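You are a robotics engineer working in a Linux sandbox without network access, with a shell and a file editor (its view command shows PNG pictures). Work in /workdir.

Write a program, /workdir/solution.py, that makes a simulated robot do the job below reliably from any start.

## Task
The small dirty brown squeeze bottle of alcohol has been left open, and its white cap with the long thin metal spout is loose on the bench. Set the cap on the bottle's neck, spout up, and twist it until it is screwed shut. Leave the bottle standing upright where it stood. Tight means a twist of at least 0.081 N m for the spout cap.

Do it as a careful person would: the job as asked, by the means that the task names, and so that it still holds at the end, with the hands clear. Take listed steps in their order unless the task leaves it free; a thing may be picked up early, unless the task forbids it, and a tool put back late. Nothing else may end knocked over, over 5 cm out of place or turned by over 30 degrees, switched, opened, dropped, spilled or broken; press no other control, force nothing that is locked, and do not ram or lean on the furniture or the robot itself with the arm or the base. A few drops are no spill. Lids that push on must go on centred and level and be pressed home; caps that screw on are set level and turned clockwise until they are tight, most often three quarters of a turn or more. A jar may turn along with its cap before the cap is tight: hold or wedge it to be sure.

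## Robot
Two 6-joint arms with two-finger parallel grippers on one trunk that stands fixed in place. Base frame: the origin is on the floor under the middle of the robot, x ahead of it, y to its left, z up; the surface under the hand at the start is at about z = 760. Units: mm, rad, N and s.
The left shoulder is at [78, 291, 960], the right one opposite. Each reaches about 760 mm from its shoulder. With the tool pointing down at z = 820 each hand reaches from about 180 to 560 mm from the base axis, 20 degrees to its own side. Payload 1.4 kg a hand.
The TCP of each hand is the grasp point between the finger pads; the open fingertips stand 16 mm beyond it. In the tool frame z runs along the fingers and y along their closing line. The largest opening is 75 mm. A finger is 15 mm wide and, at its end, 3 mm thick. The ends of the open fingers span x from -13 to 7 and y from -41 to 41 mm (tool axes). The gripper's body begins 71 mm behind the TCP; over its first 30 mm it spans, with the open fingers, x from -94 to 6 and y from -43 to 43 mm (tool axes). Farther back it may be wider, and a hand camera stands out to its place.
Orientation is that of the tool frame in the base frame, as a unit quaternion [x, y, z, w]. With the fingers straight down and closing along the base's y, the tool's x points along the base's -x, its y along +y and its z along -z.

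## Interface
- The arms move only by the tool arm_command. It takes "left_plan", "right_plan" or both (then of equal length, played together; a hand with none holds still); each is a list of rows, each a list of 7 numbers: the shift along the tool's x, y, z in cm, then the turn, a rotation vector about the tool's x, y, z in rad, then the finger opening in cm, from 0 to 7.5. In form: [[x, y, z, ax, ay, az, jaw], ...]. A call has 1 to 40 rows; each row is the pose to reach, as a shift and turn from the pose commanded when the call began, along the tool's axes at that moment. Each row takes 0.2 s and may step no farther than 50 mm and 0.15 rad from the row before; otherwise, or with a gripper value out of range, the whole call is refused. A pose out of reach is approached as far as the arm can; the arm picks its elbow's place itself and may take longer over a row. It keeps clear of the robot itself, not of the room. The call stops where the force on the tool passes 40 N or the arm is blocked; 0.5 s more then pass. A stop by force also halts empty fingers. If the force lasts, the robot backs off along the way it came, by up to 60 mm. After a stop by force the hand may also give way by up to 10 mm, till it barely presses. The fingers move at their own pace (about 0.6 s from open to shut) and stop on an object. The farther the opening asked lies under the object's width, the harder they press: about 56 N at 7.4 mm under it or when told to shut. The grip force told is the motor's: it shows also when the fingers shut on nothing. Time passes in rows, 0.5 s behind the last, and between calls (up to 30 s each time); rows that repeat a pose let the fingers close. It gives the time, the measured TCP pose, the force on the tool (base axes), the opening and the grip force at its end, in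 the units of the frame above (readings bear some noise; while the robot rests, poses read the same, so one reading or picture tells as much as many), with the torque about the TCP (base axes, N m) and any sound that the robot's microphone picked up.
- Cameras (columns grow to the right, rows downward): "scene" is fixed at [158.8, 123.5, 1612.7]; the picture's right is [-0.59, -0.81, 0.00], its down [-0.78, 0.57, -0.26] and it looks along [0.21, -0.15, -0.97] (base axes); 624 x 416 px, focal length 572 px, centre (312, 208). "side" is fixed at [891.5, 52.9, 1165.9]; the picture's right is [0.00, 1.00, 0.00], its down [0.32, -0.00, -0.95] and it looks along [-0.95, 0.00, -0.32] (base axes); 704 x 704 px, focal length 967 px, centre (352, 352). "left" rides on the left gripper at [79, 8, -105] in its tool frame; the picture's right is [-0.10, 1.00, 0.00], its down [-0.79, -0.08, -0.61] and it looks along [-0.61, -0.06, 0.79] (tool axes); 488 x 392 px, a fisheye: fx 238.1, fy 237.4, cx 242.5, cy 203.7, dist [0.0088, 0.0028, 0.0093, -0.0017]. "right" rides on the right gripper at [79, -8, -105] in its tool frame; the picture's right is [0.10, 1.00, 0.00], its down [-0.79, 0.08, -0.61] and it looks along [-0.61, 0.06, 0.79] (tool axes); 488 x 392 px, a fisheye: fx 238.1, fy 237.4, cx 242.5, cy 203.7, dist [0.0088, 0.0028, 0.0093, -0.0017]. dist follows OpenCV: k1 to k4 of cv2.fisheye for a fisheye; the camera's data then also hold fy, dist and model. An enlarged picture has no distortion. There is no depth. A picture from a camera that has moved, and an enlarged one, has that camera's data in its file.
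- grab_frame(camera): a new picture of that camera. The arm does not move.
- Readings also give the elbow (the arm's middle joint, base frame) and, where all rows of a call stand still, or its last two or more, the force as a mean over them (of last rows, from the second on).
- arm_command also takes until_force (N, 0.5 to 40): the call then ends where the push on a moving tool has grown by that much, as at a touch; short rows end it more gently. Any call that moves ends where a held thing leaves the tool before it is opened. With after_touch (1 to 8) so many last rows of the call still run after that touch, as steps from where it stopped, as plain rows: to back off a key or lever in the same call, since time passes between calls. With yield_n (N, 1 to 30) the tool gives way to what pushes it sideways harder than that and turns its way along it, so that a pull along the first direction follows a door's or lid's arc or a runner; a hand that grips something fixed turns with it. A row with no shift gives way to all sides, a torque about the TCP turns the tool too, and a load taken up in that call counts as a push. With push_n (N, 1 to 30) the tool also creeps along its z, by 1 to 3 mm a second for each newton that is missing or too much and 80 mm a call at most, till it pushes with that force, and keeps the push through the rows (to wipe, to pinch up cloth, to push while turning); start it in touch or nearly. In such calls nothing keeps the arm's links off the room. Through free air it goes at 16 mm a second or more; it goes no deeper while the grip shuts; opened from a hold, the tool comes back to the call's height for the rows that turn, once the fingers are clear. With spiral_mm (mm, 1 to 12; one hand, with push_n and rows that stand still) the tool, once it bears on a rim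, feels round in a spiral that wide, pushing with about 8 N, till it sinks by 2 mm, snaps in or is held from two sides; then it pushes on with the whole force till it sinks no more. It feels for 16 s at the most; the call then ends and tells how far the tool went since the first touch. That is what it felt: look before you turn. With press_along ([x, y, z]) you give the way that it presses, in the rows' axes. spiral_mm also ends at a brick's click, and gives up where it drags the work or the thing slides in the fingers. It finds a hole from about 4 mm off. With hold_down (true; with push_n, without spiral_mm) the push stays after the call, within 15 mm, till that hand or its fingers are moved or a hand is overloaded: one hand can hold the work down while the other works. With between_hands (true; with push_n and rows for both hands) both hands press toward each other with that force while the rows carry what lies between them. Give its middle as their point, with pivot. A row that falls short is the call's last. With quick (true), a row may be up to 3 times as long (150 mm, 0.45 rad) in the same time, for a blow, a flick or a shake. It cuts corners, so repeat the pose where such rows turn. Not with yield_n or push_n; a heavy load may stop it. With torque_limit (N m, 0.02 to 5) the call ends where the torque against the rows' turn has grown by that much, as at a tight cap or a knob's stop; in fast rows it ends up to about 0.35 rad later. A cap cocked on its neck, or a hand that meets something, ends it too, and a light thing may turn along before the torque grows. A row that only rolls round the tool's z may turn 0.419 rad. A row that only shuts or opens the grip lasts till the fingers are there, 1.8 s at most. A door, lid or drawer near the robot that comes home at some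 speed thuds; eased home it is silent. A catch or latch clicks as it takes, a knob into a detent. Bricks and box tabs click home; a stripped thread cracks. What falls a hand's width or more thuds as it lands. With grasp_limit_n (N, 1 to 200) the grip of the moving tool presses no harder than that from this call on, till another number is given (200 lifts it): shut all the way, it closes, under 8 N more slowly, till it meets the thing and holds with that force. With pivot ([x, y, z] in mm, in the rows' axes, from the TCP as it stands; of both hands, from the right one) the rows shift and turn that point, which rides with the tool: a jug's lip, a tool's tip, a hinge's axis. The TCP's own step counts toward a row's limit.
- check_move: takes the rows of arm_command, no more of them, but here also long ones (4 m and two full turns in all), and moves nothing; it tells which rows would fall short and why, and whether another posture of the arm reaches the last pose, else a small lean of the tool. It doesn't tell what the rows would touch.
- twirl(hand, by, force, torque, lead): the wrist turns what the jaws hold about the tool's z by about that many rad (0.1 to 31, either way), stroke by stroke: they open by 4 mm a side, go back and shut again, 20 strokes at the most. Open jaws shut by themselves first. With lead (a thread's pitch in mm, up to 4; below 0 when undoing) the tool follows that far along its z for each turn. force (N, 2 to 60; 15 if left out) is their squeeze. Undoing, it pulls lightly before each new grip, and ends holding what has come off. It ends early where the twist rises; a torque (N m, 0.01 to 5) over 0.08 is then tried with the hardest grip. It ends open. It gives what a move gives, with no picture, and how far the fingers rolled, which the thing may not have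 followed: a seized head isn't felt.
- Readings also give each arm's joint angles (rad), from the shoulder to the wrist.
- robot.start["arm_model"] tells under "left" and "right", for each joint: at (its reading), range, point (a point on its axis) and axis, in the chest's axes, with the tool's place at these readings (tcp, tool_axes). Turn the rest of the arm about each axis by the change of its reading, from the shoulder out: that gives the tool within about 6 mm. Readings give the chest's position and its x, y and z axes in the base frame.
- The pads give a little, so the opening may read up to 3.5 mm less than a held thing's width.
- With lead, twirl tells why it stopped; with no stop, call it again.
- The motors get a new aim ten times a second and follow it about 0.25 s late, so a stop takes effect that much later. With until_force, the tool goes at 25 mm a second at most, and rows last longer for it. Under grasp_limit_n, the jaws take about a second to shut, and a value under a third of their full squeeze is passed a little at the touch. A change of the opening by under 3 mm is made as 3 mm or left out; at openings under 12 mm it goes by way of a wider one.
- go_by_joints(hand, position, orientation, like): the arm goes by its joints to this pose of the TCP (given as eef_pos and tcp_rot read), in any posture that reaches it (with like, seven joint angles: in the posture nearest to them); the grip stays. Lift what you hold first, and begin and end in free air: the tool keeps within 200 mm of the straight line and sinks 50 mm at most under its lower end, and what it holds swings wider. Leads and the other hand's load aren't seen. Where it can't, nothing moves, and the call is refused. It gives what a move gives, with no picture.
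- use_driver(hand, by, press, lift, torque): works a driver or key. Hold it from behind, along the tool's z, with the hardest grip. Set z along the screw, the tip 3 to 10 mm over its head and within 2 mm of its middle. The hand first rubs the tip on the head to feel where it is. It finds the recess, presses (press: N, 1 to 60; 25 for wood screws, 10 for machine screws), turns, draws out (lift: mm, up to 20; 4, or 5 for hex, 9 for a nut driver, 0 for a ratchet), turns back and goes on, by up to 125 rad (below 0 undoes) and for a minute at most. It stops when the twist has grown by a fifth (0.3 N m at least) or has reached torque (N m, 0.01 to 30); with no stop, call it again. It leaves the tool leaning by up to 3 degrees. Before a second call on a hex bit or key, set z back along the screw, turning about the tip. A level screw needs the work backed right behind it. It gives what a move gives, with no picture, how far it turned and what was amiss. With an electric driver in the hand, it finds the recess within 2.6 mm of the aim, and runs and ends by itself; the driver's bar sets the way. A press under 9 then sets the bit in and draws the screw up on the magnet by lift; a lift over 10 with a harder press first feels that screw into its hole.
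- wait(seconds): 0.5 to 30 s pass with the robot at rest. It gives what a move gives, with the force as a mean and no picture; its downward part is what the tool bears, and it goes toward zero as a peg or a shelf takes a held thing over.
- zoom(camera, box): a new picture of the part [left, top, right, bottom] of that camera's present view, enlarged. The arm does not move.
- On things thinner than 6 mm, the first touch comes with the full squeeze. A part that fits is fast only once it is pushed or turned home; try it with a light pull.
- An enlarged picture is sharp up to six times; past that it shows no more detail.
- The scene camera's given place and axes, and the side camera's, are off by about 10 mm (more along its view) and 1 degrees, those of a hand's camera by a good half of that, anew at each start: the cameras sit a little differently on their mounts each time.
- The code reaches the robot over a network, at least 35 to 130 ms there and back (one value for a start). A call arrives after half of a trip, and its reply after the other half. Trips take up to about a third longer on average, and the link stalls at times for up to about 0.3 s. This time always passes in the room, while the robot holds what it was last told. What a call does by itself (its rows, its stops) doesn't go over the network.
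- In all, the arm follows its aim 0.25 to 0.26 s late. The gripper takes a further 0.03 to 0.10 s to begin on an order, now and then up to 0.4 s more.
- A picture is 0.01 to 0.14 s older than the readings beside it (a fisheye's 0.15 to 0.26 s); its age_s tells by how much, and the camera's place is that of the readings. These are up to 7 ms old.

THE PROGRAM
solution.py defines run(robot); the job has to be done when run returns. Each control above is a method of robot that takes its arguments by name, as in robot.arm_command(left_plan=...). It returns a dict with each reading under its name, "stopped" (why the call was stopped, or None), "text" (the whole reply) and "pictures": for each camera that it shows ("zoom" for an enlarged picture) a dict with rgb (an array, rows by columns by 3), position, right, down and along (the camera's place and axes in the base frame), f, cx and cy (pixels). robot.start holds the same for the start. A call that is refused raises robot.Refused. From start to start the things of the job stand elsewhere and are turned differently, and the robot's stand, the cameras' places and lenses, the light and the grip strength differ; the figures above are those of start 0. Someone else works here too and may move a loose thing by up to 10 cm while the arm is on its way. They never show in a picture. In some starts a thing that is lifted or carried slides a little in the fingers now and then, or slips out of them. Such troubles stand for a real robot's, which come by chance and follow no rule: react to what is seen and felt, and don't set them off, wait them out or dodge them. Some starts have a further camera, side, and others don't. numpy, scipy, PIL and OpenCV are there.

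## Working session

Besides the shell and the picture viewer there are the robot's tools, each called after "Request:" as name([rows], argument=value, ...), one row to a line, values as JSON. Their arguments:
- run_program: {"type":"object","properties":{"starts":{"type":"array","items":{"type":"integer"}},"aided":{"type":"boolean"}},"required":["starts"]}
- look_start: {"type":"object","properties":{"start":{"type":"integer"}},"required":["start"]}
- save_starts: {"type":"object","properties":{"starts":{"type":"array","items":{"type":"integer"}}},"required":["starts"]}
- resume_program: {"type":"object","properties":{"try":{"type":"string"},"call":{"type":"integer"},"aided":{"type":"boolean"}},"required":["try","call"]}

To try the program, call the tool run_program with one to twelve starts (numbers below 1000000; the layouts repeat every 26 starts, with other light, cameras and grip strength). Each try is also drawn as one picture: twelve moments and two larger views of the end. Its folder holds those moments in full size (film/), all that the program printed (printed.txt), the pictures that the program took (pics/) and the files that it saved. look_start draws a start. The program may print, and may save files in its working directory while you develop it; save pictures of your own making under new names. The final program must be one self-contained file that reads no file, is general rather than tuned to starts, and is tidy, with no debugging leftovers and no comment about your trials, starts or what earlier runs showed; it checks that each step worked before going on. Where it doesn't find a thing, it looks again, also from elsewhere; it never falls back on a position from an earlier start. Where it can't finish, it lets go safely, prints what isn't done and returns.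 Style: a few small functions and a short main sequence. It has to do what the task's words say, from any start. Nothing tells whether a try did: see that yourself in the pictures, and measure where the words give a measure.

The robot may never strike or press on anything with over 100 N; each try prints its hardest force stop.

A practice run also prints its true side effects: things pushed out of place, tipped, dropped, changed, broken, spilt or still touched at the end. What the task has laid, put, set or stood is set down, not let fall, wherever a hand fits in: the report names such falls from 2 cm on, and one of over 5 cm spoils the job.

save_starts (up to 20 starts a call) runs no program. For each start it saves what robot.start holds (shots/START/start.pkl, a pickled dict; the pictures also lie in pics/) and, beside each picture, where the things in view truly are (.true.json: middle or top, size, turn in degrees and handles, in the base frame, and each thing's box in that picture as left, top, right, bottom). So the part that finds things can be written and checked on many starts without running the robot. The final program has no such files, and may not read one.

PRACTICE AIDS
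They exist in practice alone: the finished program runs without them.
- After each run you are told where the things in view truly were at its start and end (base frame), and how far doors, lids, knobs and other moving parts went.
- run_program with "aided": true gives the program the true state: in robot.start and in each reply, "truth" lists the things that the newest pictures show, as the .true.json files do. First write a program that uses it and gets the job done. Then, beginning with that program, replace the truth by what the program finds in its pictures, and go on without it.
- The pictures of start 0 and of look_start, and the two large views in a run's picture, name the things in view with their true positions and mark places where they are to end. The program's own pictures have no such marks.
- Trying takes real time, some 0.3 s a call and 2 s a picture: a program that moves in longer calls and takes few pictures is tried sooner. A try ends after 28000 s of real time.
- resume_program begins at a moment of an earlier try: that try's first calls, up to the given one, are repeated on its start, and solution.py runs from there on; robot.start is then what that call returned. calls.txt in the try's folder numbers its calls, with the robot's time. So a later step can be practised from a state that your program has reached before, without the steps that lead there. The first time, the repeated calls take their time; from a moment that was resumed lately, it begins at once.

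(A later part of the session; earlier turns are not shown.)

```bash
cd /workdir; ls; ls runs | tail -20; md5sum prog.py solution.py; cat prog.py
```

```text
ang.py
ang2.py
dev
ev.py
fb.py
fb2.py
fe.py
fe2.py
fe3.py
g2.py
gr.py
grip.py
ik2.py
ik3.py
jumps.py
mont.py
notes.py
panel.py
pics
prog.py
refit.py
rf.py
runs
sd.py
seatcall.py
sheet.py
shots
slips.py
solution.py
start0
strokes.py
t1.py
t10.py
t11.py
t12.py
t13.py
t14.py
t15.py
t16.py
t17.py
t18.py
t19.py
t2.py
t20.py
t21.py
t22.py
t23.py
t24.py
t25.py
t26.py
t3.py
t4.py
t5.py
t6.py
t7.py
t8.py
t9.py
tab.py
tc.py
tl.py
v
wander.py
zv.py
042_start1056
043_start1057
044_start1058
045_start1059
046_start1060
047_start1061
048_start1062
049_start1063
050_start1064
050_start1065
050_start158903
050_start20489
050_start264718
050_start391259
050_start487654
050_start555019
050_start672333
050_start73114
050_start809144
050_start941278
718da6ea9cdd920c7d48fa3fa3a8041d  prog.py
718da6ea9cdd920c7d48fa3fa3a8041d  solution.py
"""Screws the spout cap onto the squeeze bottle.

The left hand takes the cap. The right hand brings the bottle to where both wrists have room and
holds it there while the left one sets the cap on and twists it tight, then puts it back.
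The arms' readings are coarse, so each hand finds its true pose from the grain of the bench.
Units are mm, N and degrees; places are in the base frame as the scene camera sees it.
"""
from contextlib import suppress

import cv2
import numpy as np
from scipy.optimize import least_squares
from scipy.spatial.transform import Rotation as Rot

BENCH = 760.0
UP = np.array([0.0, 0.0, 1.0])
SHOULDER = np.array([78.0, 291.0])
REACH = 620.0
PARKED = np.array([255.0, 340.0, 975.0])
OPEN = 75.0
PAST_RIM = 32.0
SEAT = 87 * UP
TIP = np.array([-4.0, 0.0, 16.0])
LOOKOUTS = np.array([(300.0, 30.0, 940.0), (300.0, 160.0, 940.0), (350.0, 100.0, 940.0)])
ATTEMPTS = 5


class Failed(Exception):
    """A step did not work."""


def unit(vector):
    return np.asarray(vector, float) / np.linalg.norm(vector)


def sideways(vector):
    return float(np.hypot(vector[0], vector[1]))


# ---------------------------------------------------------------- pictures

class View:
    """A picture and its camera's pose; the rotation's columns are right, down and along."""

    def __init__(self, picture, position=None, rotation=None):
        if position is None:
            position = np.array(picture["position"], float)
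            rotation = Rot.from_matrix(np.column_stack([picture[k] for k in ("right", "down", "along")]))
        self.picture, self.rgb = picture, picture["rgb"]
        self.position, self.rotation = position, rotation
        self.focal = np.array([picture["f"], picture.get("fy", picture["f"])])
        self.centre = np.array([picture["cx"], picture["cy"]]) - 0.5

    def project(self, points):
        d = (np.asarray(points, float) - self.position) @ self.rotation.as_matrix()
        if self.picture.get("model") != "fisheye":
            return self.centre + self.focal * d[..., :2] / np.maximum(d[..., 2:], 1e-3)
        radius = np.maximum(np.hypot(d[..., 0], d[..., 1]), 1e-9)
        angle = np.arctan2(radius, d[..., 2])
        bent = angle * np.polyval([*self.picture["dist"][::-1], 1], angle ** 2)
        return self.centre + self.focal * d[..., :2] * (bent / radius)[..., None]

    def sample(self, points):
        pixels = self.project(points).astype(np.float32)
        return cv2.remap(self.rgb, pixels[..., 0], pixels[..., 1], cv2.INTER_LINEAR)


def grain(rgb):
    """The fine pattern of the bare wood in a top view of the bench, and the mask of that wood."""
    image = rgb.astype(np.float32) + 1
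    r, g, b = cv2.split(np.log(cv2.GaussianBlur(image, (0, 0), 1.5)))
    wood = rgb.min(2) > 0
    middle = wood & (np.abs(np.linspace(-1, 1, rgb.shape[1])) < 0.33)
    for quality, margin in ((r - b, 0.38), (r - g, 0.19), (r, 1.4)):
        wood &= quality > np.percentile(quality[middle], 80) - margin
    wood = cv2.morphologyEx(wood.astype(np.uint8), cv2.MORPH_CLOSE, np.ones((5, 5), np.uint8))
    wood = cv2.erode(wood, np.ones((7, 7), np.uint8)).astype(np.float32)
    light = np.log(image.mean(2)) * wood
    fine, coarse = (cv2.GaussianBlur(light, (0, 0), s) / (cv2.GaussianBlur(wood, (0, 0), s) + 1e-4)
                    for s in (1.2, 6))
    return np.clip(fine - coarse, -0.15, 0.15) * wood, wood


class BenchMap:
    """The bench top from above, made from the scene camera's picture."""
    CELL, PATCH = 0.75, 22

    def __init__(self, scene):
        x, y = np.meshgrid(np.arange(200, 700, self.CELL), np.arange(-450, 300, self.CELL))
        self.points = np.dstack([x, y, np.full_like(x, BENCH)])
        self.grain, self.wood = grain(scene.sample(self.points))

    def matches(self, view, reach):
        """Pairs of bench points: where the view puts a patch of grain, and where the map has it."""
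        seen, wood = grain(view.sample(self.points))
        ray = self.points - view.position
        wood *= (ray ** 2).sum(2) < -3 * ray[..., 2] * view.focal[0]
        half, wide, pairs = self.PATCH, self.PATCH + reach, []
        for i in range(wide, seen.shape[0] - wide, half):
            for j in range(wide, seen.shape[1] - wide, half):
                patch = np.s_[i - half:i + half + 1, j - half:j + half + 1]
                if wood[patch].mean() < 0.8 or self.wood[patch].mean() < 0.5:
                    continue
                around = self.grain[i - wide:i + wide + 1, j - wide:j + wide + 1]
                score = cv2.matchTemplate(around, seen[patch], cv2.TM_CCOEFF_NORMED)
                _, best, _, (u, v) = cv2.minMaxLoc(score)
                if best > 0.5 and 0 < u < 2 * reach and 0 < v < 2 * reach:
                    before, peak, after = np.array([score[v, u - 1:u + 2], score[v - 1:v + 2, u]]).T
                    shift = np.array([u, v]) - reach + 0.5 * (before - after) / (before - 2 * peak + after - 1e-9)
                    pairs.append((self.points[i, j], self.points[i, j] + [*shift * self.CELL, 0]))
        return np.array(pairs).reshape(-1, 2, 3)

    def locate(self, view):
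        """The view with the camera pose that lays its grain on the map's, or None."""
        for reach in (100, 8, 4):
            pairs = self.matches(view, reach)
            if reach > 8 and len(pairs) >= 12:
                agree = cv2.findHomography(pairs[:, 0, :2], pairs[:, 1, :2], cv2.RANSAC, 2.0)[1]
                pairs = pairs[agree.ravel() > 0]
            if len(pairs) < 12:
                return None

            def misfit(change):
                eye = view.position + change[:3]
                rays = Rot.from_rotvec(change[3:]).apply(pairs[:, 0] - view.position)
                return (eye + rays * (BENCH - eye[2]) / rays[:, 2:] - pairs[:, 1])[:, :2].ravel()

            change = least_squares(misfit, np.zeros(6), loss="soft_l1" if reach > 8 else "cauchy",
                                   f_scale=0.3, x_scale=[1, 1, 1, 0.005, 0.005, 0.005]).x
            view = View(view.picture, view.position + change[:3], Rot.from_rotvec(change[3:]) * view.rotation)
        return view


class Turned:
    """An upright round thing: its profile as (radius, height) from the foot up, and its sharp corners."""

    def __init__(self, name, profile, sharp=()):
        self.name, self.profile, self.sharp = name, np.array(profile, float), sharp
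        self.top = self.profile[-1, 1] * UP

    def outline(self, eye, step=1.2):
        """Points and tangents on the outline that an eye sees, with the foot at the origin."""
        profile, edges = self.profile, np.diff(self.profile, axis=0)
        normals = edges[:, ::-1] * [1, -1]
        distance, bearing = sideways(eye), np.arctan2(eye[1], eye[0])

        def at(radius, height, angle):
            return np.stack(np.broadcast_arrays(radius * np.cos(angle), radius * np.sin(angle), height), -1)

        def facing(k, angle):
            return (normals[k, 0] * (distance * np.cos(angle - bearing) - profile[k, 0])
                    + normals[k, 1] * (eye[2] - profile[k, 1]) > 0)

        points, tangents = [], []
        for k, ((radius, height), edge, normal) in enumerate(zip(profile, edges, normals)):
            cosine = (normal[0] * radius - normal[1] * (eye[2] - height)) / (normal[0] * distance + 1e-9)
            if abs(cosine) < 1:
                count = max(1, int(np.hypot(*edge) / step / 4))
                r, z = (profile[k] + np.outer((np.arange(count) + 0.5) / count, edge)).T
                for angle in (bearing - np.arccos(cosine), bearing + np.arccos(cosine)):
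                    points.append(at(r, z, angle))
                    tangents.append(at(r + edge[0], z + edge[1], angle) - points[-1])
            if k and edges[k - 1] @ normal > 0:
                angle = np.arange(0, 2 * np.pi, step / radius / (2 if k in self.sharp else 1))
                seen = np.logical_or if k in self.sharp else np.logical_xor
                angle = angle[seen(facing(k - 1, angle), facing(k, angle))]
                points.append(at(radius, height, angle))
                tangents.append(at(1, 0, angle + np.pi / 2))
        return np.vstack(points), np.vstack(tangents)


class Fingertips:
    """The open fingers as their own camera sees them, in the tool frame."""
    top = 16 * UP
    corners = np.array([(-15.5, 37.5, 4), (-4.6, 37.5, 16), (6, 37.5, 16), (6, 40.4, 16),
                        (6.5, 41.4, 8), (6.5, 43.6, -4)])

    def outline(self, eye):
        points = np.linspace(self.corners[:-1], self.corners[1:], 21)[1::2].reshape(-1, 3)
        tangents = np.tile(np.diff(self.corners, axis=0), (10, 1))
        return tuple(np.vstack([half, half * [1, -1, 1]]) for half in (points, tangents))


BODY = [(0, 0), (16, 0), (17.3, 2.5), (17.3, 64), (16.6, 69), (14.8, 73), (11.8, 76.3)]
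BOTTLE = Turned("bottle", BODY + [(7.95, 78.3), (7.95, 84), (0, 84)], sharp=(8,))
CAPPED_BOTTLE = Turned("bottle", BODY + [(10.7, 77), (10.7, 84), (8.9, 87.2), (0, 87.2)])
CAP = Turned("cap", [(0, 0), (9.75, 0), (9.75, 1.2), (8.9, 2.2), (0, 2.2)])
RAISED_CAP = Turned("cap", [(0, -9), (10.1, -9), (10.7, -8), (10.7, -1), (9.75, 1.2), (8.9, 2.2), (0, 2.2)])


def edge_scores(view, shape, foot, shifts, width):
    """For each shift of the shape, how well its outline lies on edges of that width (0 to 1)."""
    points, tangents = shape.outline(view.position - foot)
    points = points + foot
    along = view.project(points + 0.01 * tangents) - view.project(points)
    pixels = max(1.0, width * view.focal[0] / np.linalg.norm(view.position - foot))
    across = pixels * along[:, ::-1] * [1, -1] / np.linalg.norm(along, axis=1)[:, None]
    image = np.log(cv2.GaussianBlur(view.rgb.astype(np.float32), (0, 0), 0.5 * pixels) + 12)
    seen = view.project(points + shifts[:, None])
    one, other = (cv2.remap(image, (seen + side).astype(np.float32), None, cv2.INTER_LINEAR,
                            borderMode=cv2.BORDER_REPLICATE) for side in (across, -across))
    contrast = np.linalg.norm(one - other, axis=2)
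    return (contrast / (contrast + 0.3)).mean(1)


def fit(view, shape, foot, reach, depth=0.0):
    """The shape's foot, within reach sideways and depth along the line of sight, and its score."""
    sight, gone = unit(foot + shape.top - view.position), 0.0
    for wide, deep in ((reach, depth), (max(reach / 4, 2.5), depth), (1.6, depth), (0.6, depth / 3), (0.2, depth / 9)):
        flat = np.linspace(-wide, wide, 17)
        steps = np.unique(np.clip(gone + np.linspace(-deep, deep, 9), -depth, depth)) - gone
        x, y, t = (grid.ravel() for grid in np.meshgrid(flat, flat, steps))
        shifts = np.column_stack([x, y, 0 * x]) + np.outer(t, sight)
        scores = edge_scores(view, shape, foot, shifts, max(wide / 7, 0.15))
        foot, gone = foot + shifts[scores.argmax()], gone + t[scores.argmax()]
    return foot, scores.max()


def share(mask, radius):
    """The share of each cell's surroundings that the mask covers."""
    kernel = cv2.getStructuringElement(cv2.MORPH_ELLIPSE, (2 * radius + 1,) * 2).astype(np.float32)
    return cv2.filter2D(mask.astype(np.float32), -1, kernel / kernel.sum())


def find(view, shape, shoulder):
    """The foot of the cap or the bottle within reach, told by its colour on bare wood and its outline, or None."""
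    x, y = np.meshgrid(np.arange(250, 650, 1.5), np.arange(-380, 260, 1.5))
    feet = np.dstack([x, y, np.full_like(x, BENCH)])
    rgb = view.sample(feet + 0.6 * shape.top)
    colour = np.log(rgb.astype(np.float32) + 8)
    r, g, b = cv2.split(colour - np.median(colour[grain(rgb)[1] > 0], axis=0))
    pale, tint = b - r, np.abs(g - (r + b) / 2)
    wood = (np.abs(pale) < 0.14) & (tint < 0.06) & (r > -0.9)
    white = (pale > 0.3) & (tint < 0.1) & (r > -0.1)
    brown = (pale > 0.12) & (pale < 0.45) & (tint < 0.06) & (np.abs(r + 0.5) < 0.6)
    if shape is CAP:
        best, alike = 0.19, share(white, 6) * share(wood, 16)
    else:
        best, alike = 0.11, share(brown | white if shape is CAPPED_BOTTLE else brown, 10) * share(wood, 27)
    alike = cv2.GaussianBlur(alike, (0, 0), 1.5)
    peaks = (alike == cv2.dilate(alike, np.ones((21, 21)))) & (alike > best)
    peaks &= np.hypot(x - shoulder[0], y - shoulder[1]) < REACH
    found = None
    for foot, likeness in zip(feet[peaks], alike[peaks]):
        foot, score = fit(view, shape, foot, 14)
        if score ** 2 * likeness > best:
            best, found = score ** 2 * likeness, foot
    return found


# ---------------------------------------------------------------- the robot

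def tool(yaw, lean):
    """Fingers down with the gripper's body toward yaw, leaning back so that the body goes down."""
    return Rot.from_euler("ZY", [yaw, 180 + lean], degrees=True)


class Rig:
    """The robot, its newest readings, the map of the bench and how far the job has got."""

    def __init__(self, robot):
        self.robot, self.readings, self.map = robot, robot.start, None
        self.left, self.right = Capper(self, "left", 1), Holder(self, "right", -1)
        self.home = self.spot = self.aside = self.seat = None
        self.capped = self.tight = False

    def bottle(self):
        return CAPPED_BOTTLE if self.capped else BOTTLE

    def grab(self, camera):
        return self.robot.grab_frame(camera=camera)["pictures"][camera]

    def zoom(self, camera, pixel, half):
        size = np.array(self.robot.start["pictures"][camera]["rgb"].shape[1::-1])
        middle = np.clip(pixel, half, size - half)
        box = [int(edge) for edge in (*(middle - half), *(middle + half))]
        return self.robot.zoom(camera=camera, box=box)["pictures"]["zoom"]


class Hand:
    """One arm. Its poses are the readings, put right by the last look at the bench."""

    def __init__(self, rig, name, side):
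        self.rig, self.name, self.side = rig, name, side
        self.shoulder = SHOULDER * [1, side]
        self.jaw, self.load, self.ground = OPEN, None, BENCH
        self.offset, self.twist = np.zeros(3), Rot.identity()
        camera = View(rig.robot.start["pictures"][name])
        self.mount = self.given_mount = self.in_tool(camera.position), self.pose()[1].inv() * camera.rotation
< truncated lines 376-424 >
...iew.position - rotation.apply(self.mount[0]) - self.reading("eef_pos")
            self.twist = rotation * Rot.from_quat(self.reading("tcp_rot")).inv()
        return view

    def measure(self, shape, foot, reach=6, depth=8):
        """The foot of a shape that should be about there, from a close picture."""
        view = self.view(self.zoom(foot + 0.7 * shape.top, 55 if shape.name == "cap" else 80))
        fits = [fit(view, shape, foot, wide, depth) for wide in (reach, reach / 2)]
        foot, score = max(fits, key=lambda found: found[1])
        if score < 0.35:
            raise Failed(f"the {shape.name} is not where it was expected")
        return foot

    def play(self, rows, **options):
        """Runs rows of (shift, turn) in base axes; gives the reason for a harmless stop, if any."""
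        to_tool = self.pose()[1].inv()
        plan = [[*map(float, to_tool.apply(shift) / 10), *map(float, to_tool.apply(turn)), self.jaw / 10]
                for shift, turn in rows]
        self.rig.readings = self.rig.robot.arm_command(**{f"{self.name}_plan": plan}, **options)
        stopped = self.rig.readings["stopped"] or ""
        if stopped and "torque" not in stopped and "held thing" not in stopped:
            raise Failed(f"the {self.name} hand was stopped: {stopped}")
        return stopped

    def move(self, shift, turn=np.zeros(3), step=30):
        count = int(np.clip(np.ceil(max(np.linalg.norm(shift) / step, np.linalg.norm(turn) / 0.12)), 1, 40))
        self.play([(shift * k / count, turn * k / count) for k in range(1, count + 1)])
        self.check_hold()

    def error(self, position, rotation):
        now, turned = self.pose()
        return position - now, (rotation * turned.inv()).as_rotvec()

    def go(self, position, rotation, step=30):
        self.move(*self.error(position, rotation), step)

    def settle(self, position, rotation, near=1.0, level=2.0):
        """Takes up what the soft joints leave of a move."""
        for _ in range(10):
            shift, turn = self.error(position, rotation)
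            if sideways(shift) < near and abs(shift[2]) < level and np.linalg.norm(turn) < 0.02:
                return
            self.move(0.8 * shift, 0.8 * turn, step=10)
        if np.linalg.norm(self.error(position, rotation)[0]) > 2 * level:
            raise Failed(f"the {self.name} hand does not get to its place")

    def rise(self, height):
        """Goes straight up till the fingertips are that high over the bench."""
        for _ in range(3):
            missing = BENCH + height - self.place_of(TIP)[2]
            if missing <= 0:
                return
            self.move((missing + 12) * UP, step=15)
        raise Failed(f"the {self.name} hand does not get clear")

    def park(self):
        self.go(PARKED * [1, self.side, 1], tool(90 * self.side, 0))

    def go_to_lookout(self, lookout):
        self.go(lookout * [1, self.side, 1], tool(0, 0))

    def open(self, jaw):
        self.jaw, self.load = jaw, None
        self.play([(np.zeros(3), np.zeros(3))] * 2)

    def grip(self, force, jaw=0.0):
        """Shuts the fingers with that force, no farther than jaw, and tells their opening."""
        self.jaw = jaw
        self.play([(np.zeros(3), np.zeros(3))] * 7, grasp_limit_n=force)
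        return self.reading("finger_gap")

    def take(self, foot):
        self.open(self.narrow)
        self.shut()
        self.load, self.ground = self.in_tool(foot), foot[2]
        self.check_hold()

    def check_hold(self):
        """Shuts the fingers again where the grip has gone slack, and fails if the load is gone."""
        if self.load is not None and not self.holds():
            self.shut()
            if not self.holds():
                self.load = None
                raise Failed(f"the {self.name} hand has lost its hold")

    def twist_about(self, axis, angle, rows, sink, **options):
        """Swings the tool about the upright line through a place; anticlockwise is positive."""
        arm = self.pose()[0] - axis
        parts = np.outer(np.arange(1, rows + 1) / rows, UP)
        return self.play([(Rot.from_rotvec(turn).apply(arm) - arm - sink * part, turn)
                          for part, turn in zip(parts, np.radians(angle) * parts)], **options)

    def pose_with_load(self, place):
        rotation = self.pose_over(place, 0)[1]
        return place - rotation.apply(self.load), rotation

    def carry(self, place):
        """Carries the load there in short stretches: up first, then across, down last."""
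        position, rotation = self.pose_with_load(place)
        over = np.maximum(position[2], self.pose()[0][2]) * UP + position * [1, 1, 0]
        self.move((self.error(over, rotation)[0][2] + 6) * UP, step=8)
        for _ in range(20):
            shift, turn = self.error(over, rotation)
            if sideways(shift) < 5:
                if over[2] - position[2] > 10:
                    self.go(position, rotation, step=8)
                return
            part = min(1.0, 40 / sideways(shift))
            self.move(shift * [part, part, 0.7], part * turn, step=7)
        raise Failed(f"the {self.name} hand does not get to its place")

    def lower(self, place, press):
        """Steers the load straight down on a place, then bears on it till the joints give by press mm.

        Gives the strain: the part of the way that was asked for and not made."""
        asked = self.pose()[0]
        for _ in range(60):
            shift = place - self.place_of(self.load)
            press -= 2 * (shift[2] > -2.5)
            if press < 0 or self.pose()[0][2] - asked[2] > 24:
                break
            step = shift * [0.7, 0.7, 0] - 2 * UP
            self.move(step)
            asked = asked + step
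        return asked - self.pose()[0]


class Capper(Hand):
    """The hand for the cap. It works with the lowest corner of its fingers."""
    yaw, lean, point = 110, 25, TIP
    heights, spread, narrow = (110, 60, 14), 30, 16

    def shut(self):
        self.grip(30)

    def holds(self):
        return 1.5 < self.reading("finger_gap") < 9 and self.reading("grip_force") > 10


class Holder(Hand):
    """The hand for the bottle. It shuts only a little under the bottle's width, so as not to squeeze it."""
    yaw, lean, point = -112, 48, np.array([3.3, 0.0, 3.7])
    heights, spread, narrow = (165, 105, 53), OPEN, 45

    def shut(self):
        if self.grip(14, jaw=32) < 32.6:
            self.grip(9, jaw=28)

    def holds(self):
        return self.reading("finger_gap") < 38 and self.reading("grip_force") > 3


# ---------------------------------------------------------------- the steps

def sight(hand, shape):
    """Where a thing stands, as the scene camera shows it or else the hand's own from a few places."""
    for lookout in (None, *LOOKOUTS):
        if lookout is None:
            view = View(hand.rig.grab("scene"))
        else:
            hand.go_to_lookout(lookout)
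            view = hand.look()
        foot = None if view is None else find(view, shape, hand.shoulder)
        if foot is not None:
            return foot
    raise Failed(f"the {shape.name} is nowhere to be seen")


def close_in(hand, shape, foot):
    """Measures a thing that stands between the open fingers, centres them and takes it."""
    hand.look()
    foot = hand.measure(shape, foot, reach=10)
    hand.settle(*hand.pose_over(foot, hand.heights[-1]))
    hand.take(foot)
    return foot


def pick_up(hand, shape, foot):
    """Comes down on a standing thing, measuring it anew on the way, and takes it. Gives its foot."""
    for height in hand.heights[:-1]:
        hand.go(*hand.pose_over(foot, height))
        if hand.look() is None:
            raise Failed(f"the {hand.name} camera does not know the bench")
        foot = hand.measure(shape, foot, reach=12)
        hand.jaw = hand.spread
    hand.settle(*hand.pose_over(foot, hand.heights[-1]))
    return close_in(hand, shape, foot)


def release(hand, place):
    """Stands the load down on a place below it, eases off and opens the fingers. Gives its foot."""
    foot = np.array([*place[:2], hand.ground])
    hand.look()
    strain = hand.lower(foot, press=6)
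    hand.move(-0.7 * strain, step=4)
    hand.open(hand.spread)
    return foot


def set_down(hand, place):
    """Carries the load there just clear of the bench and lets it stand. Gives its foot."""
    hand.carry(np.array([*place[:2], hand.ground + 10]))
    return release(hand, place)


def take_anew(hand, shape):
    """Lets the load right itself on the bench and takes it again."""
    close_in(hand, shape, release(hand, hand.place_of(hand.load)))


def withdraw(hand):
    hand.rise(150)
    hand.jaw = OPEN
    hand.park()


def survey(rig):
    """Maps the bench with the hands out of the way, and lets each hand find its true pose."""
    withdraw(rig.left)
    withdraw(rig.right)
    rig.map = BenchMap(View(rig.grab("scene")))
    for hand in (rig.left, rig.right):
        hand.calibrate()
        hand.park()


def take_cap(rig):
    """Takes the cap and holds it beside the spot for the work, which is near where it stood."""
    cap = pick_up(rig.left, CAP, sight(rig.left, CAP))
    if rig.spot is None:
        x, y, _ = rig.right.offset
        rig.spot = np.array([np.clip(cap[0] + 25, x + 385, x + 415), y + 60, cap[2]])
        rig.aside = rig.spot + [-10, 100, 0]
    rig.left.carry(rig.aside + 12 * UP)


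def take_bottle(rig):
    foot = pick_up(rig.right, rig.bottle(), sight(rig.right, rig.bottle()))
    if rig.home is None:
        rig.home = foot


def bring_bottle(rig):
    """Stands the bottle on the spot for the work and takes it anew there."""
    close_in(rig.right, rig.bottle(), set_down(rig.right, rig.spot))


def steady_bottle(rig):
    """Holds the bottle down on the bench and measures the cap's seat on its neck."""
    right = rig.right
    right.move(-8 * UP, step=2)
    right.look()
    rig.seat = right.measure(rig.bottle(), right.place_of(right.load)) + SEAT


def start_thread(left, right, neck):
    """Lowers the cap on the neck, steered by the holding hand's camera, and twists it a little.

    Tells whether it then holds against a light pull."""
    for height in (18, 8):
        left.lower(right.place_of(neck) + height * UP, press=0)
        left.load = left.in_tool(right.measure(RAISED_CAP, left.place_of(left.load)))
    left.lower(right.place_of(neck), press=10)
    left.twist_about(left.place_of(left.load), -30, 6, sink=4)
    apart = left.pose()[0] - right.pose()[0]
    left.move(32 * UP, step=4)
    return (left.pose()[0] - right.pose()[0] - apart)[2] < 6


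def seat_cap(rig):
    """Brings the cap over the neck and sets it on till it catches on the thread."""
    left, right = rig.left, rig.right
    neck = right.in_tool(rig.seat)
    for _ in range(4):
        left.carry(right.place_of(neck) + 30 * UP)
        left.go(*left.pose_with_load(right.place_of(neck) + 30 * UP))
        left.look()
        left.load = left.in_tool(left.measure(RAISED_CAP, left.place_of(left.load), depth=20))
        if start_thread(left, right, neck):
            rig.capped, left.load = True, None
            left.move(-22 * UP, step=4)
            return
        left.twist_about(left.place_of(left.load), 30, 6, sink=0)
    raise Failed("the cap did not catch on the thread")


def return_to_cap(hand, seat):
    """Brings the empty fingers down round the spout of a cap that is on already."""
    hand.go(*hand.pose_over(seat, 63))
    hand.look()
    hand.settle(*hand.pose_over(seat, 14))


def grip_rim(hand, foot):
    """Takes the cap by its rim; gives its foot."""
    foot, height = hand.measure(RAISED_CAP, foot), -4
    for _ in range(3):
        hand.settle(*hand.pose_over(foot, height), near=1.5, level=1.5)
        gap = hand.grip(42)
        if 16 < gap < 21.5:
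            return foot
        height += -2 if gap < 12 else 2
        hand.open(PAST_RIM)
    raise Failed("the fingers do not get the cap's rim")


def tighten(rig, strokes, angle, torque):
    """Twists the cap clockwise, stroke by stroke. Tells whether two strokes in a row met that torque."""
    hand, stops = rig.left, 0
    hand.open(PAST_RIM)
    for _ in range(strokes):
        rig.seat = grip_rim(hand, rig.seat)
        stopped = hand.twist_about(rig.seat, -angle, 14, sink=3, torque_limit=torque)
        hand.open(PAST_RIM)
        hand.go(*hand.pose_over(rig.seat, -4))
        if stopped:
            rig.right.move(-5 * UP, step=2)
        stops = stops + ("torque" in stopped) if stopped else 0
        if stops == 2:
            return True
    return False


def snug_cap(rig):
    """Gives the cap a few harder strokes and tells whether they met their torque.

    The bottle creeps in the fingers where it turns along, so it is taken anew afterwards."""
    snug = tighten(rig, strokes=3, angle=18, torque=0.2)
    rig.left.open(40)
    withdraw(rig.left)
    take_anew(rig.right, CAPPED_BOTTLE)
    return snug


def screw_cap(rig):
    """Twists the cap till it meets more than the twist asked for, then snugs it home."""
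    if not tighten(rig, strokes=25, angle=30, torque=0.1):
        raise Failed("the cap did not come tight")
    if not snug_cap(rig):
        steady_bottle(rig)
        return_to_cap(rig.left, rig.seat)
        snug_cap(rig)
    rig.tight = True


def put_back(rig):
    """Stands the bottle where it stood."""
    set_down(rig.right, rig.home)
    withdraw(rig.right)
    if sideways(sight(rig.right, CAPPED_BOTTLE) - rig.home) > 20:
        raise Failed("the bottle is not where it stood")


def let_go(rig):
    """Stands down what the hands hold, the bottle where it stood, and takes them clear."""
    for hand, place in ((rig.left, rig.aside), (rig.right, rig.home)):
        with suppress(Failed, rig.robot.Refused):
            if hand.load is not None and place is not None:
                set_down(hand, place)
        with suppress(Failed, rig.robot.Refused):
            hand.open(max(hand.jaw, hand.spread))
            withdraw(hand)


def work(rig):
    """Does what is left of the job."""
    survey(rig)
    if not rig.capped:
        take_cap(rig)
    take_bottle(rig)
    if not rig.tight:
        bring_bottle(rig)
        steady_bottle(rig)
        if rig.capped:
            return_to_cap(rig.left, rig.seat)
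        else:
            seat_cap(rig)
        screw_cap(rig)
    put_back(rig)


def run(robot):
    rig = Rig(robot)
    for _ in range(ATTEMPTS):
        try:
            work(rig)
            print("Done: the cap is screwed tight and the bottle stands where it stood.")
            return
        except (Failed, robot.Refused) as trouble:
            print(f"Trouble: {trouble}.")
            let_go(rig)
    if rig.tight:
        print("Not done: the cap is tight, but the bottle is not seen standing where it stood.")
    else:
        print("Not done: the cap is", "on but not tight." if rig.capped else "not on the bottle.")
```

```bash
cd /workdir; sed -n 262,325p prog.py; cat runs/050_start1065/printed.txt; cat runs/050_start1065/calls.txt | cut -c1-200 | head -400 | tail -260; ls runs/050_start1065
```

```text
        self.robot, self.readings, self.map = robot, robot.start, None
        self.left, self.right = Capper(self, "left", 1), Holder(self, "right", -1)
        self.home = self.spot = self.aside = self.seat = None
        self.capped = self.tight = False

    def bottle(self):
        return CAPPED_BOTTLE if self.capped else BOTTLE

    def grab(self, camera):
        return self.robot.grab_frame(camera=camera)["pictures"][camera]

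    def zoom(self, camera, pixel, half):
        size = np.array(self.robot.start["pictures"][camera]["rgb"].shape[1::-1])
        middle = np.clip(pixel, half, size - half)
        box = [int(edge) for edge in (*(middle - half), *(middle + half))]
        return self.robot.zoom(camera=camera, box=box)["pictures"]["zoom"]


class Hand:
    """One arm. Its poses are the readings, put right by the last look at the bench."""

    def __init__(self, rig, name, side):
        self.rig, self.name, self.side = rig, name, side
        self.shoulder = SHOULDER * [1, side]
        self.jaw, self.load, self.ground = OPEN, None, BENCH
        self.offset, self.twist = np.zeros(3), Rot.identity()
        camera = View(rig.robot.start["pictures"][name])
        self.mount = self.given_mount = self.in_tool(camera.position), self.pose()[1].inv() * camera.rotation

    def reading(self, what):
        return np.array(self.rig.readings[f"{self.name}_{what}"])

    def pose(self):
        return self.reading("eef_pos") + self.offset, self.twist * Rot.from_quat(self.reading("tcp_rot"))

    def place_of(self, point):
        """Where a point that rides with the tool is."""
        position, rotation = self.pose()
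        return position + rotation.apply(point)

    def in_tool(self, place):
        position, rotation = self.pose()
        return rotation.inv().apply(place - position)

    def pose_over(self, foot, height):
        """The pose that has the hand's working point on a thing's axis, that high over its foot."""
        x, y = foot[:2] - self.shoulder
        rotation = tool(np.degrees(np.arctan2(y, x)) + self.yaw, self.lean)
        return foot + height * UP - rotation.apply(self.point), rotation

    def view(self, picture):
        return View(picture, self.place_of(self.mount[0]), self.pose()[1] * self.mount[1])

    def zoom(self, place, half):
        pixel = self.view(self.rig.robot.start["pictures"][self.name]).project(place)
        return self.rig.zoom(self.name, pixel, half)

    def calibrate(self):
        """Finds where the camera sits on the hand, from how it sees the open fingertips."""
        best = 0.0
        for lookout in LOOKOUTS:
            self.go_to_lookout(lookout)
            view = View(self.zoom(self.place_of(Fingertips.top), 95), *self.given_mount)
            shift, score = fit(view, Fingertips(), np.zeros(3), 14, depth=22)
Trouble: the left hand does not get to its place.
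Trouble: the bottle is nowhere to be seen.
Trouble: the bottle is nowhere to be seen.
Trouble: the bottle is nowhere to be seen.
Trouble: the bottle is nowhere to be seen.
Not done: the cap is on but not tight.
61 76.8 s arm_command
62 78.6 s arm_command
63 80.4 s arm_command
64 81.1 s arm_command
65 81.2 s grab_frame
66 82.8 s arm_command
67 83.5 s arm_command
68 84.2 s arm_command
69 85.0 s arm_command
70 85.8 s arm_command
71 86.5 s arm_command
72 87.2 s arm_command
73 88.2 s arm_command
74 89.4 s arm_command
75 89.4 s grab_frame
76 90.2 s zoom
77 91.5 s arm_command
78 92.3 s arm_command
79 93.0 s arm_command
80 93.8 s arm_command
81 96.5 s arm_command
82 98.9 s arm_command
83 100.8 s arm_command
84 102.2 s arm_command
85 102.2 s grab_frame
86 103.0 s zoom
87 107.1 s arm_command
88 108.8 s arm_command
89 110.6 s arm_command
90 112.1 s arm_command
91 112.9 s arm_command
92 112.9 s grab_frame
93 113.7 s zoom
94 114.6 s arm_command
95 115.3 s arm_command
96 116.1 s arm_command
97 116.8 s arm_command
98 117.6 s arm_command
99 118.3 s arm_command
100 119.1 s arm_command
101 119.8 s arm_command
102 120.6 s arm_command
103 121.3 s arm_command
104 121.4 s zoom
105 122.3 s arm_command
106 123.0 s arm_command
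107 123.8 s arm_command
108 124.5 s arm_command
109 124.6 s zoom
110 125.5 s arm_command
111 126.2 s arm_command
112 127.0 s arm_command
113 127.7 s arm_command
114 128.5 s arm_command
115 129.2 s arm_command
116 130.0 s arm_command
117 130.7 s arm_command
118 132.5 s arm_command
119 134.6 s arm_command
120 136.4 s arm_command
121 137.7 s arm_command
122 138.7 s arm_command
123 139.9 s arm_command
124 140.0 s grab_frame
125 140.7 s zoom
126 141.7 s arm_command
127 142.4 s arm_command
128 143.1 s arm_command
129 143.9 s arm_command
130 144.6 s arm_command
131 145.4 s arm_command
132 146.1 s arm_command
133 146.9 s arm_command
134 147.6 s arm_command
135 148.4 s arm_command
136 149.1 s arm_command
137 149.9 s arm_command
138 150.6 s arm_command
139 151.4 s arm_command
140 152.1 s arm_command
141 152.8 s arm_command
142 153.6 s arm_command
143 154.3 s arm_command
144 155.1 s arm_command
145 155.8 s arm_command
146 155.9 s zoom
147 156.8 s arm_command
148 157.6 s arm_command
149 158.3 s arm_command
150 159.1 s arm_command
151 159.8 s arm_command
152 160.6 s arm_command
153 161.3 s arm_command
154 162.1 s arm_command
155 162.8 s arm_command
156 163.6 s arm_command
157 164.3 s arm_command
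158 165.0 s arm_command
159 165.8 s arm_command
160 166.5 s arm_command
161 167.3 s arm_command
162 168.0 s arm_command
163 168.8 s arm_command
164 169.5 s arm_command
165 170.3 s arm_command
166 171.0 s arm_command
167 171.1 s zoom
168 172.0 s arm_command
169 172.8 s arm_command
170 173.5 s arm_command
171 174.2 s arm_command
172 175.0 s arm_command
173 175.8 s arm_command
174 176.5 s arm_command
175 177.3 s arm_command
176 178.0 s arm_command
177 178.8 s arm_command
178 179.5 s arm_command
179 180.2 s arm_command
180 181.0 s arm_command
181 181.8 s arm_command
182 182.5 s arm_command
183 183.2 s arm_command
184 184.0 s arm_command
185 184.8 s arm_command
186 185.5 s arm_command
187 187.2 s arm_command
188 189.4 s arm_command
189 191.1 s arm_command
190 192.3 s arm_command
191 192.3 s zoom
192 193.8 s arm_command
193 194.8 s arm_command
194 195.7 s arm_command
195 196.7 s arm_command
196 197.6 s arm_command
197 198.6 s arm_command
198 199.3 s arm_command
199 200.1 s arm_command
200 200.8 s arm_command
201 201.6 s arm_command
202 202.5 s arm_command
203 204.1 s arm_command
204 205.6 s arm_command
205 206.8 s arm_command
206 208.3 s arm_command
207 210.1 s arm_command
208 211.8 s arm_command
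209 213.6 s arm_command
210 215.3 s arm_command
211 215.3 s grab_frame
212 216.8 s arm_command
213 217.6 s arm_command
214 218.3 s arm_command
215 219.1 s arm_command
216 219.8 s arm_command
217 220.6 s arm_command
218 221.3 s arm_command
219 222.1 s arm_command
220 222.8 s arm_command
221 223.6 s arm_command
222 224.5 s arm_command
223 225.7 s arm_command
224 226.6 s arm_command
225 228.9 s arm_command
226 231.3 s arm_command
227 233.8 s arm_command
228 234.6 s arm_command
229 234.6 s grab_frame
230 238.1 s arm_command
231 238.2 s zoom
232 238.3 s grab_frame
233 242.4 s arm_command
234 245.7 s arm_command
235 245.8 s zoom
236 245.9 s grab_frame
237 250.0 s arm_command
238 250.0 s grab_frame
239 253.9 s arm_command
240 253.9 s grab_frame
241 257.3 s arm_command
242 257.4 s grab_frame
243 260.1 s arm_command
244 260.2 s grab_frame
245 262.8 s arm_command
246 263.5 s arm_command
247 264.5 s arm_command
248 267.8 s arm_command
249 268.6 s arm_command
250 269.3 s arm_command
251 269.4 s grab_frame
252 272.8 s arm_command
253 272.9 s zoom
254 273.0 s grab_frame
255 277.1 s arm_command
256 280.4 s arm_command
257 280.5 s zoom
258 282.1 s arm_command
259 282.2 s zoom
260 282.3 s grab_frame
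261 286.5 s arm_command
262 286.6 s grab_frame
263 290.3 s arm_command
264 290.3 s grab_frame
265 293.3 s arm_command
266 293.4 s grab_frame
267 295.9 s arm_command
268 295.9 s grab_frame
269 298.5 s arm_command
270 299.2 s arm_command
271 300.2 s arm_command
272 303.5 s arm_command
273 304.3 s arm_command
274 305.0 s arm_command
275 305.1 s grab_frame
276 308.6 s arm_command
277 308.6 s zoom
278 308.8 s grab_frame
279 312.9 s arm_command
280 316.2 s arm_command
281 316.3 s zoom
282 318.0 s arm_command
283 318.1 s zoom
284 318.3 s grab_frame
285 322.5 s arm_command
286 322.5 s grab_frame
287 326.4 s arm_command
288 326.4 s grab_frame
289 329.6 s arm_command
290 329.6 s grab_frame
291 332.3 s arm_command
292 332.4 s grab_frame
293 335.0 s arm_command
294 335.8 s arm_command
295 336.7 s arm_command
296 340.1 s arm_command
297 340.8 s arm_command
298 341.6 s arm_command
299 341.7 s grab_frame
300 345.2 s arm_command
301 345.2 s zoom
302 345.4 s grab_frame
303 349.4 s arm_command
304 352.7 s arm_command
305 352.8 s zoom
306 354.4 s arm_command
307 354.5 s zoom
308 354.7 s grab_frame
309 358.9 s arm_command
310 358.9 s grab_frame
311 362.8 s arm_command
312 362.9 s grab_frame
313 365.9 s arm_command
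314 366.0 s grab_frame
315 368.5 s arm_command
316 368.5 s grab_frame
317 371.0 s arm_command
318 371.7 s arm_command
319 372.7 s arm_command
320 376.0 s arm_command
calls.txt
film
film.png
pics
printed.txt
solution.py
```

```bash
cd /workdir; cat dev/wrap.py; cat dev/probe.py; ls dev
```

```text
# ======================= development wrapper =======================
import pickle as _pk, time as _time
np.set_printoptions(precision=1,suppress=True,linewidth=200)
_LOG=[]; _OUT=[]; _FITS=[]
def say(*a): _OUT.append(f'[{len(_LOG)}] '+' '.join(str(x) for x in a))
def truth():
    for n,t,k,r,_ in _LOG[::-1]:
        if 'truth' in r: return {t['name']:t for t in r['truth']}
    return {}
def tr2():
    T=truth()
    if not T: return ''
    c,b,s=T.get('spout cap'),T.get('alcohol squeeze bottle'),T.get('bottle side')
    f=lambda t:'-' if t is None else f"{int(t['centre'][0])},{int(t['centre'][1])},{t['foot_top_z'][0]:.0f} y{t['yaw']:.0f} t{t['tilt']}"
    return '| cap '+f(c)+' bot '+f(b)+(f" s{s['now']}" if s else '')
class _Proxy:
    def __init__(s,r): s._r=r; s.start=r.start; s.Refused=r.Refused
    def __getattr__(s,name):
        def call(**k):
            r=getattr(s._r,name)(**k)
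            _LOG.append((name,name if name!='zoom' and name!='grab_frame' else name[0]+k['camera'],k,dict(r),None))
            x=[l[:130] for l in r['text'].split('\n') if l and name=='arm_command' and not l.startswith(('clock','left_','right_','chest','left joints','right joints','stops so far'))]
            if x: say('   !',x,tr2())
            return r
        return call
def _trace(owner,name,fmt):
    get=owner.__getitem__ if isinstance(owner,dict) else lambda n:getattr(owner,n)
    f=get(name)
    def g(*a,**k):
        n=len(_LOG); r=f(*a,**k); m=fmt(r,len(_LOG)-n,*a,**k)
        if m: say(m)
        return r
    if isinstance(owner,dict): owner[name]=g
    else: setattr(owner,name,g)
_trace(Hand,'look',lambda r,n,h:f'look {h.name[0]} {r is not None} dp {h.offset} dq {np.degrees(h.twist.as_rotvec())}')
_trace(Hand,'settle',lambda r,n,h,p,q,**k:f'settle {h.name[0]} n={n} e={h.error(p,q)[0]}')
_trace(Hand,'grip',lambda r,n,h,f,*a,**k:f'grip {h.name[0]} {r} {h.reading("grip_force")} {tr2()}')
_trace(Hand,'lower',lambda r,n,h,pl,*a,**k:f'lower {h.name[0]} n={n} e={h.place_of(h.load)-pl} F={h.reading("contact_force")} {tr2()}')
_trace(Hand,'carry',lambda r,n,h,pl,*a,**k:f'carry {h.name[0]} n={n} e={h.place_of(h.load)-pl} {tr2()}')
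_trace(Hand,'twist_about',lambda r,n,h,ax,ang,*a,**k:f'twist {"True" if "torque" in r else "Left" if r else "False"} tip {h.place_of(TIP)-ax} Tz {h.reading("torque")[2]:.2f} {tr2()}' if ang<0 and h.name=='left' else '' if h.name=='left' else f'swv {ang} {tr2()}')
_trace(Hand,'calibrate',lambda r,n,h,*a:f'mount {h.name} n={n} {h.mount[0]}')
_f=fit
def _fit(r,n,v,sh,foot,*a,**k):
    nm=[k for k,x in globals().items() if x is sh]
    if not nm: return f'fit {type(sh).__name__} {r[0]} {r[1]:.2f}'
    _FITS.append((len(_LOG),nm[0],v.position,v.rotation.as_quat(),foot,r))
    return f'fit {nm[0]} {r[0]} d={r[0]-foot} s={r[1]:.2f} {tr2()}'
_trace(globals(),'fit',_fit)
_trace(globals(),'find',lambda r,n,v,sh,*a:f'find {sh.name} {r}')
_F=Failed.__init__
def _fi(s,*a):
    _F(s,*a); say('FAILED',*a,tr2())
Failed.__init__=_fi
for _n in ('survey','take_cap','take_bottle','bring_bottle','steady_bottle','snug_cap','seat_cap','screw_cap','put_back','let_go','take_anew'):
    def _w(f,n):
        def g(*a,**k):
            say('=====',n,tr2()); return f(*a,**k)
        return g
    globals()[_n]=_w(globals()[_n],_n)
_mv=Hand.move
def _move(h,shift,*a,**k):
    r=h.rig; ap=r.left.pose()[0]-r.right.pose()[0]
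    _mv(h,shift,*a,**k)
    if np.allclose(shift,32*UP): say('pull',(r.left.pose()[0]-r.right.pose()[0]-ap)[2].round(1),tr2())
Hand.move=_move
_run=run
def run(robot):
    t=_time.time()
    try: _run(_Proxy(robot))
    except Exception as e:
        import traceback; say(traceback.format_exc()); print('EXC',repr(e))
    finally:
        say('end',tr2(),f'real {_time.time()-t:.0f}')
        open('trace.txt','w').write('\n'.join(_OUT)+'\n')
        _pk.dump((dict(robot.start),_LOG),open('log.pkl','wb')); _pk.dump(_FITS,open('fits.pkl','wb'))
def show(r):
    for t in r.get('truth', []):
        if t['name'] in ('spout cap', 'alcohol squeeze bottle', 'bottle side'):
            print(t['name'], t['centre'], t.get('yaw'), t.get('now'))
_work = run
def run(robot):
    show(robot.start)
    if robot.start['clock'] > 280:
        rig = Rig.__new__(Rig); rig.robot, rig.readings = robot, robot.start
        h = Capper.__new__(Capper); h.rig, h.name, h.side, h.jaw, h.load = rig, 'left', 1, OPEN, None
        h.offset, h.twist = np.zeros(3), Rot.identity()
        h.go_to_lookout(np.array([300., -20., 940.]))
        show(robot.grab_frame(camera='left'))
aid.py
base.py
e1.py
e10.py
e11.py
e2.py
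e3.py
e4.py
e5.py
e6.py
e7.py
e8.py
e9.py
exp_slide.py
exp_tq.py
hand.py
hand2.py
kin.py
lib.py
loc.py
probe.py
prog_v1.py
prog_v2.py
prog_v3.py
prog_v4.py
prog_v5_swivel.py
prog_v6.py
prog_v7.py
prog_v8.py
shift.py
wrap.py
```

View /workdir/runs/050_start1065/film.png

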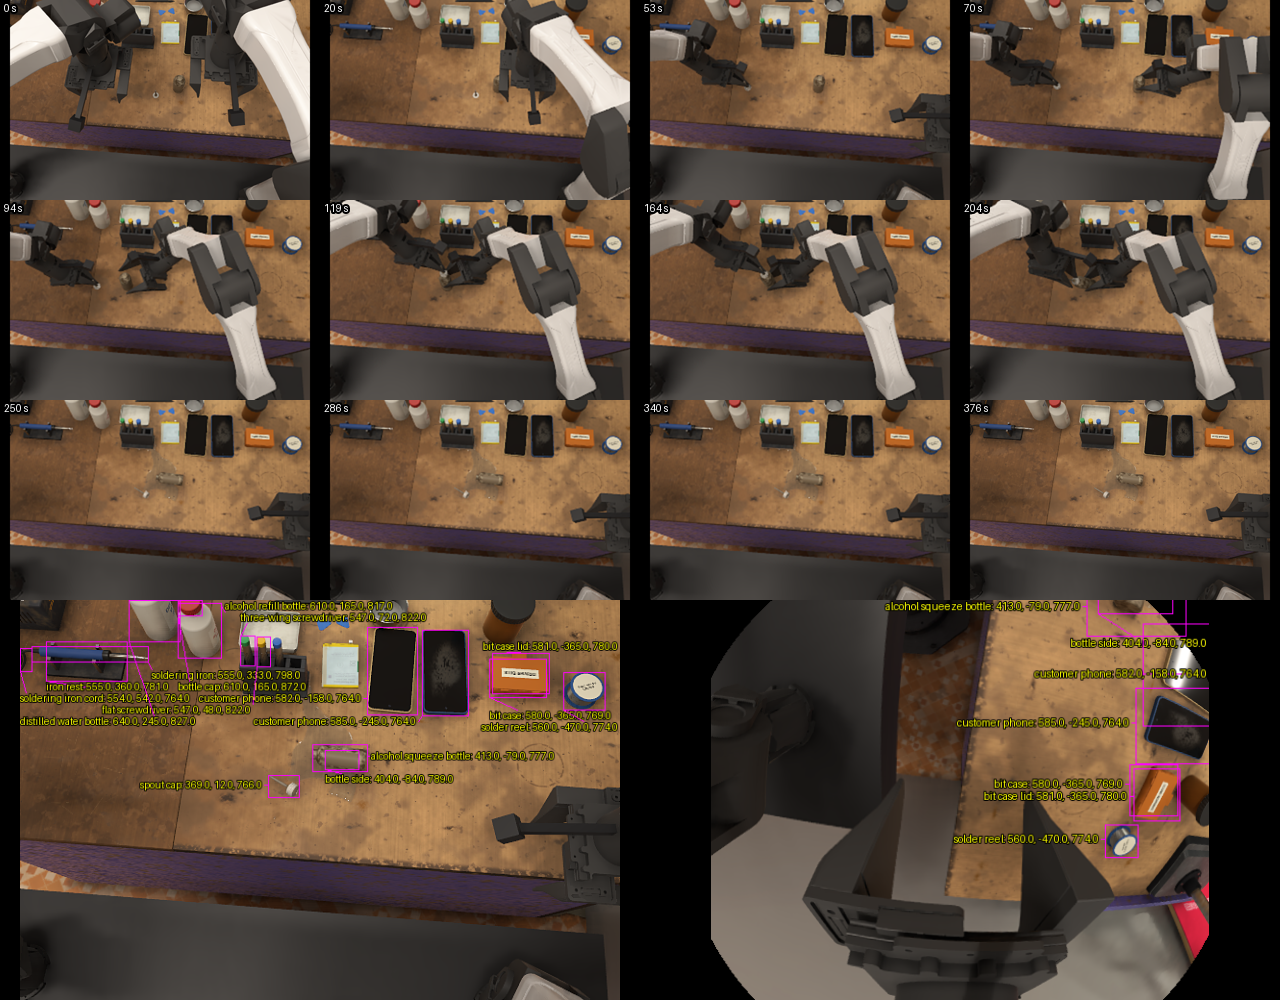

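```bash
cd /workdir; sed -n 325,345p prog.py; cat prog.py dev/wrap.py > solution.py
```

```text
            shift, score = fit(view, Fingertips(), np.zeros(3), 14, depth=22)
            if score > best:
                best, self.mount = score, (self.given_mount[0] - shift, self.given_mount[1])
            if best > 0.66:
                break
        if best < 0.5 or self.look() is None:
            raise Failed(f"the {self.name} camera does not make out its fingertips and the bench")

    def look(self):
        """Puts the pose right by the grain that the hand's camera sees; gives that view, or None."""
        view = self.rig.map.locate(self.view(self.rig.grab(self.name)))
        if view is not None:
            rotation = view.rotation * self.mount[1].inv()
            self.offset = view.position - rotation.apply(self.mount[0]) - self.reading("eef_pos")
            self.twist = rotation * Rot.from_quat(self.reading("tcp_rot")).inv()
        return view

    def measure(self, shape, foot, reach=6, depth=8):
        """The foot of a shape that should be about there, from a close picture."""
        view = self.view(self.zoom(foot + 0.7 * shape.top, 55 if shape.name == "cap" else 80))
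        fits = [fit(view, shape, foot, wide, depth) for wide in (reach, reach / 2)]
```

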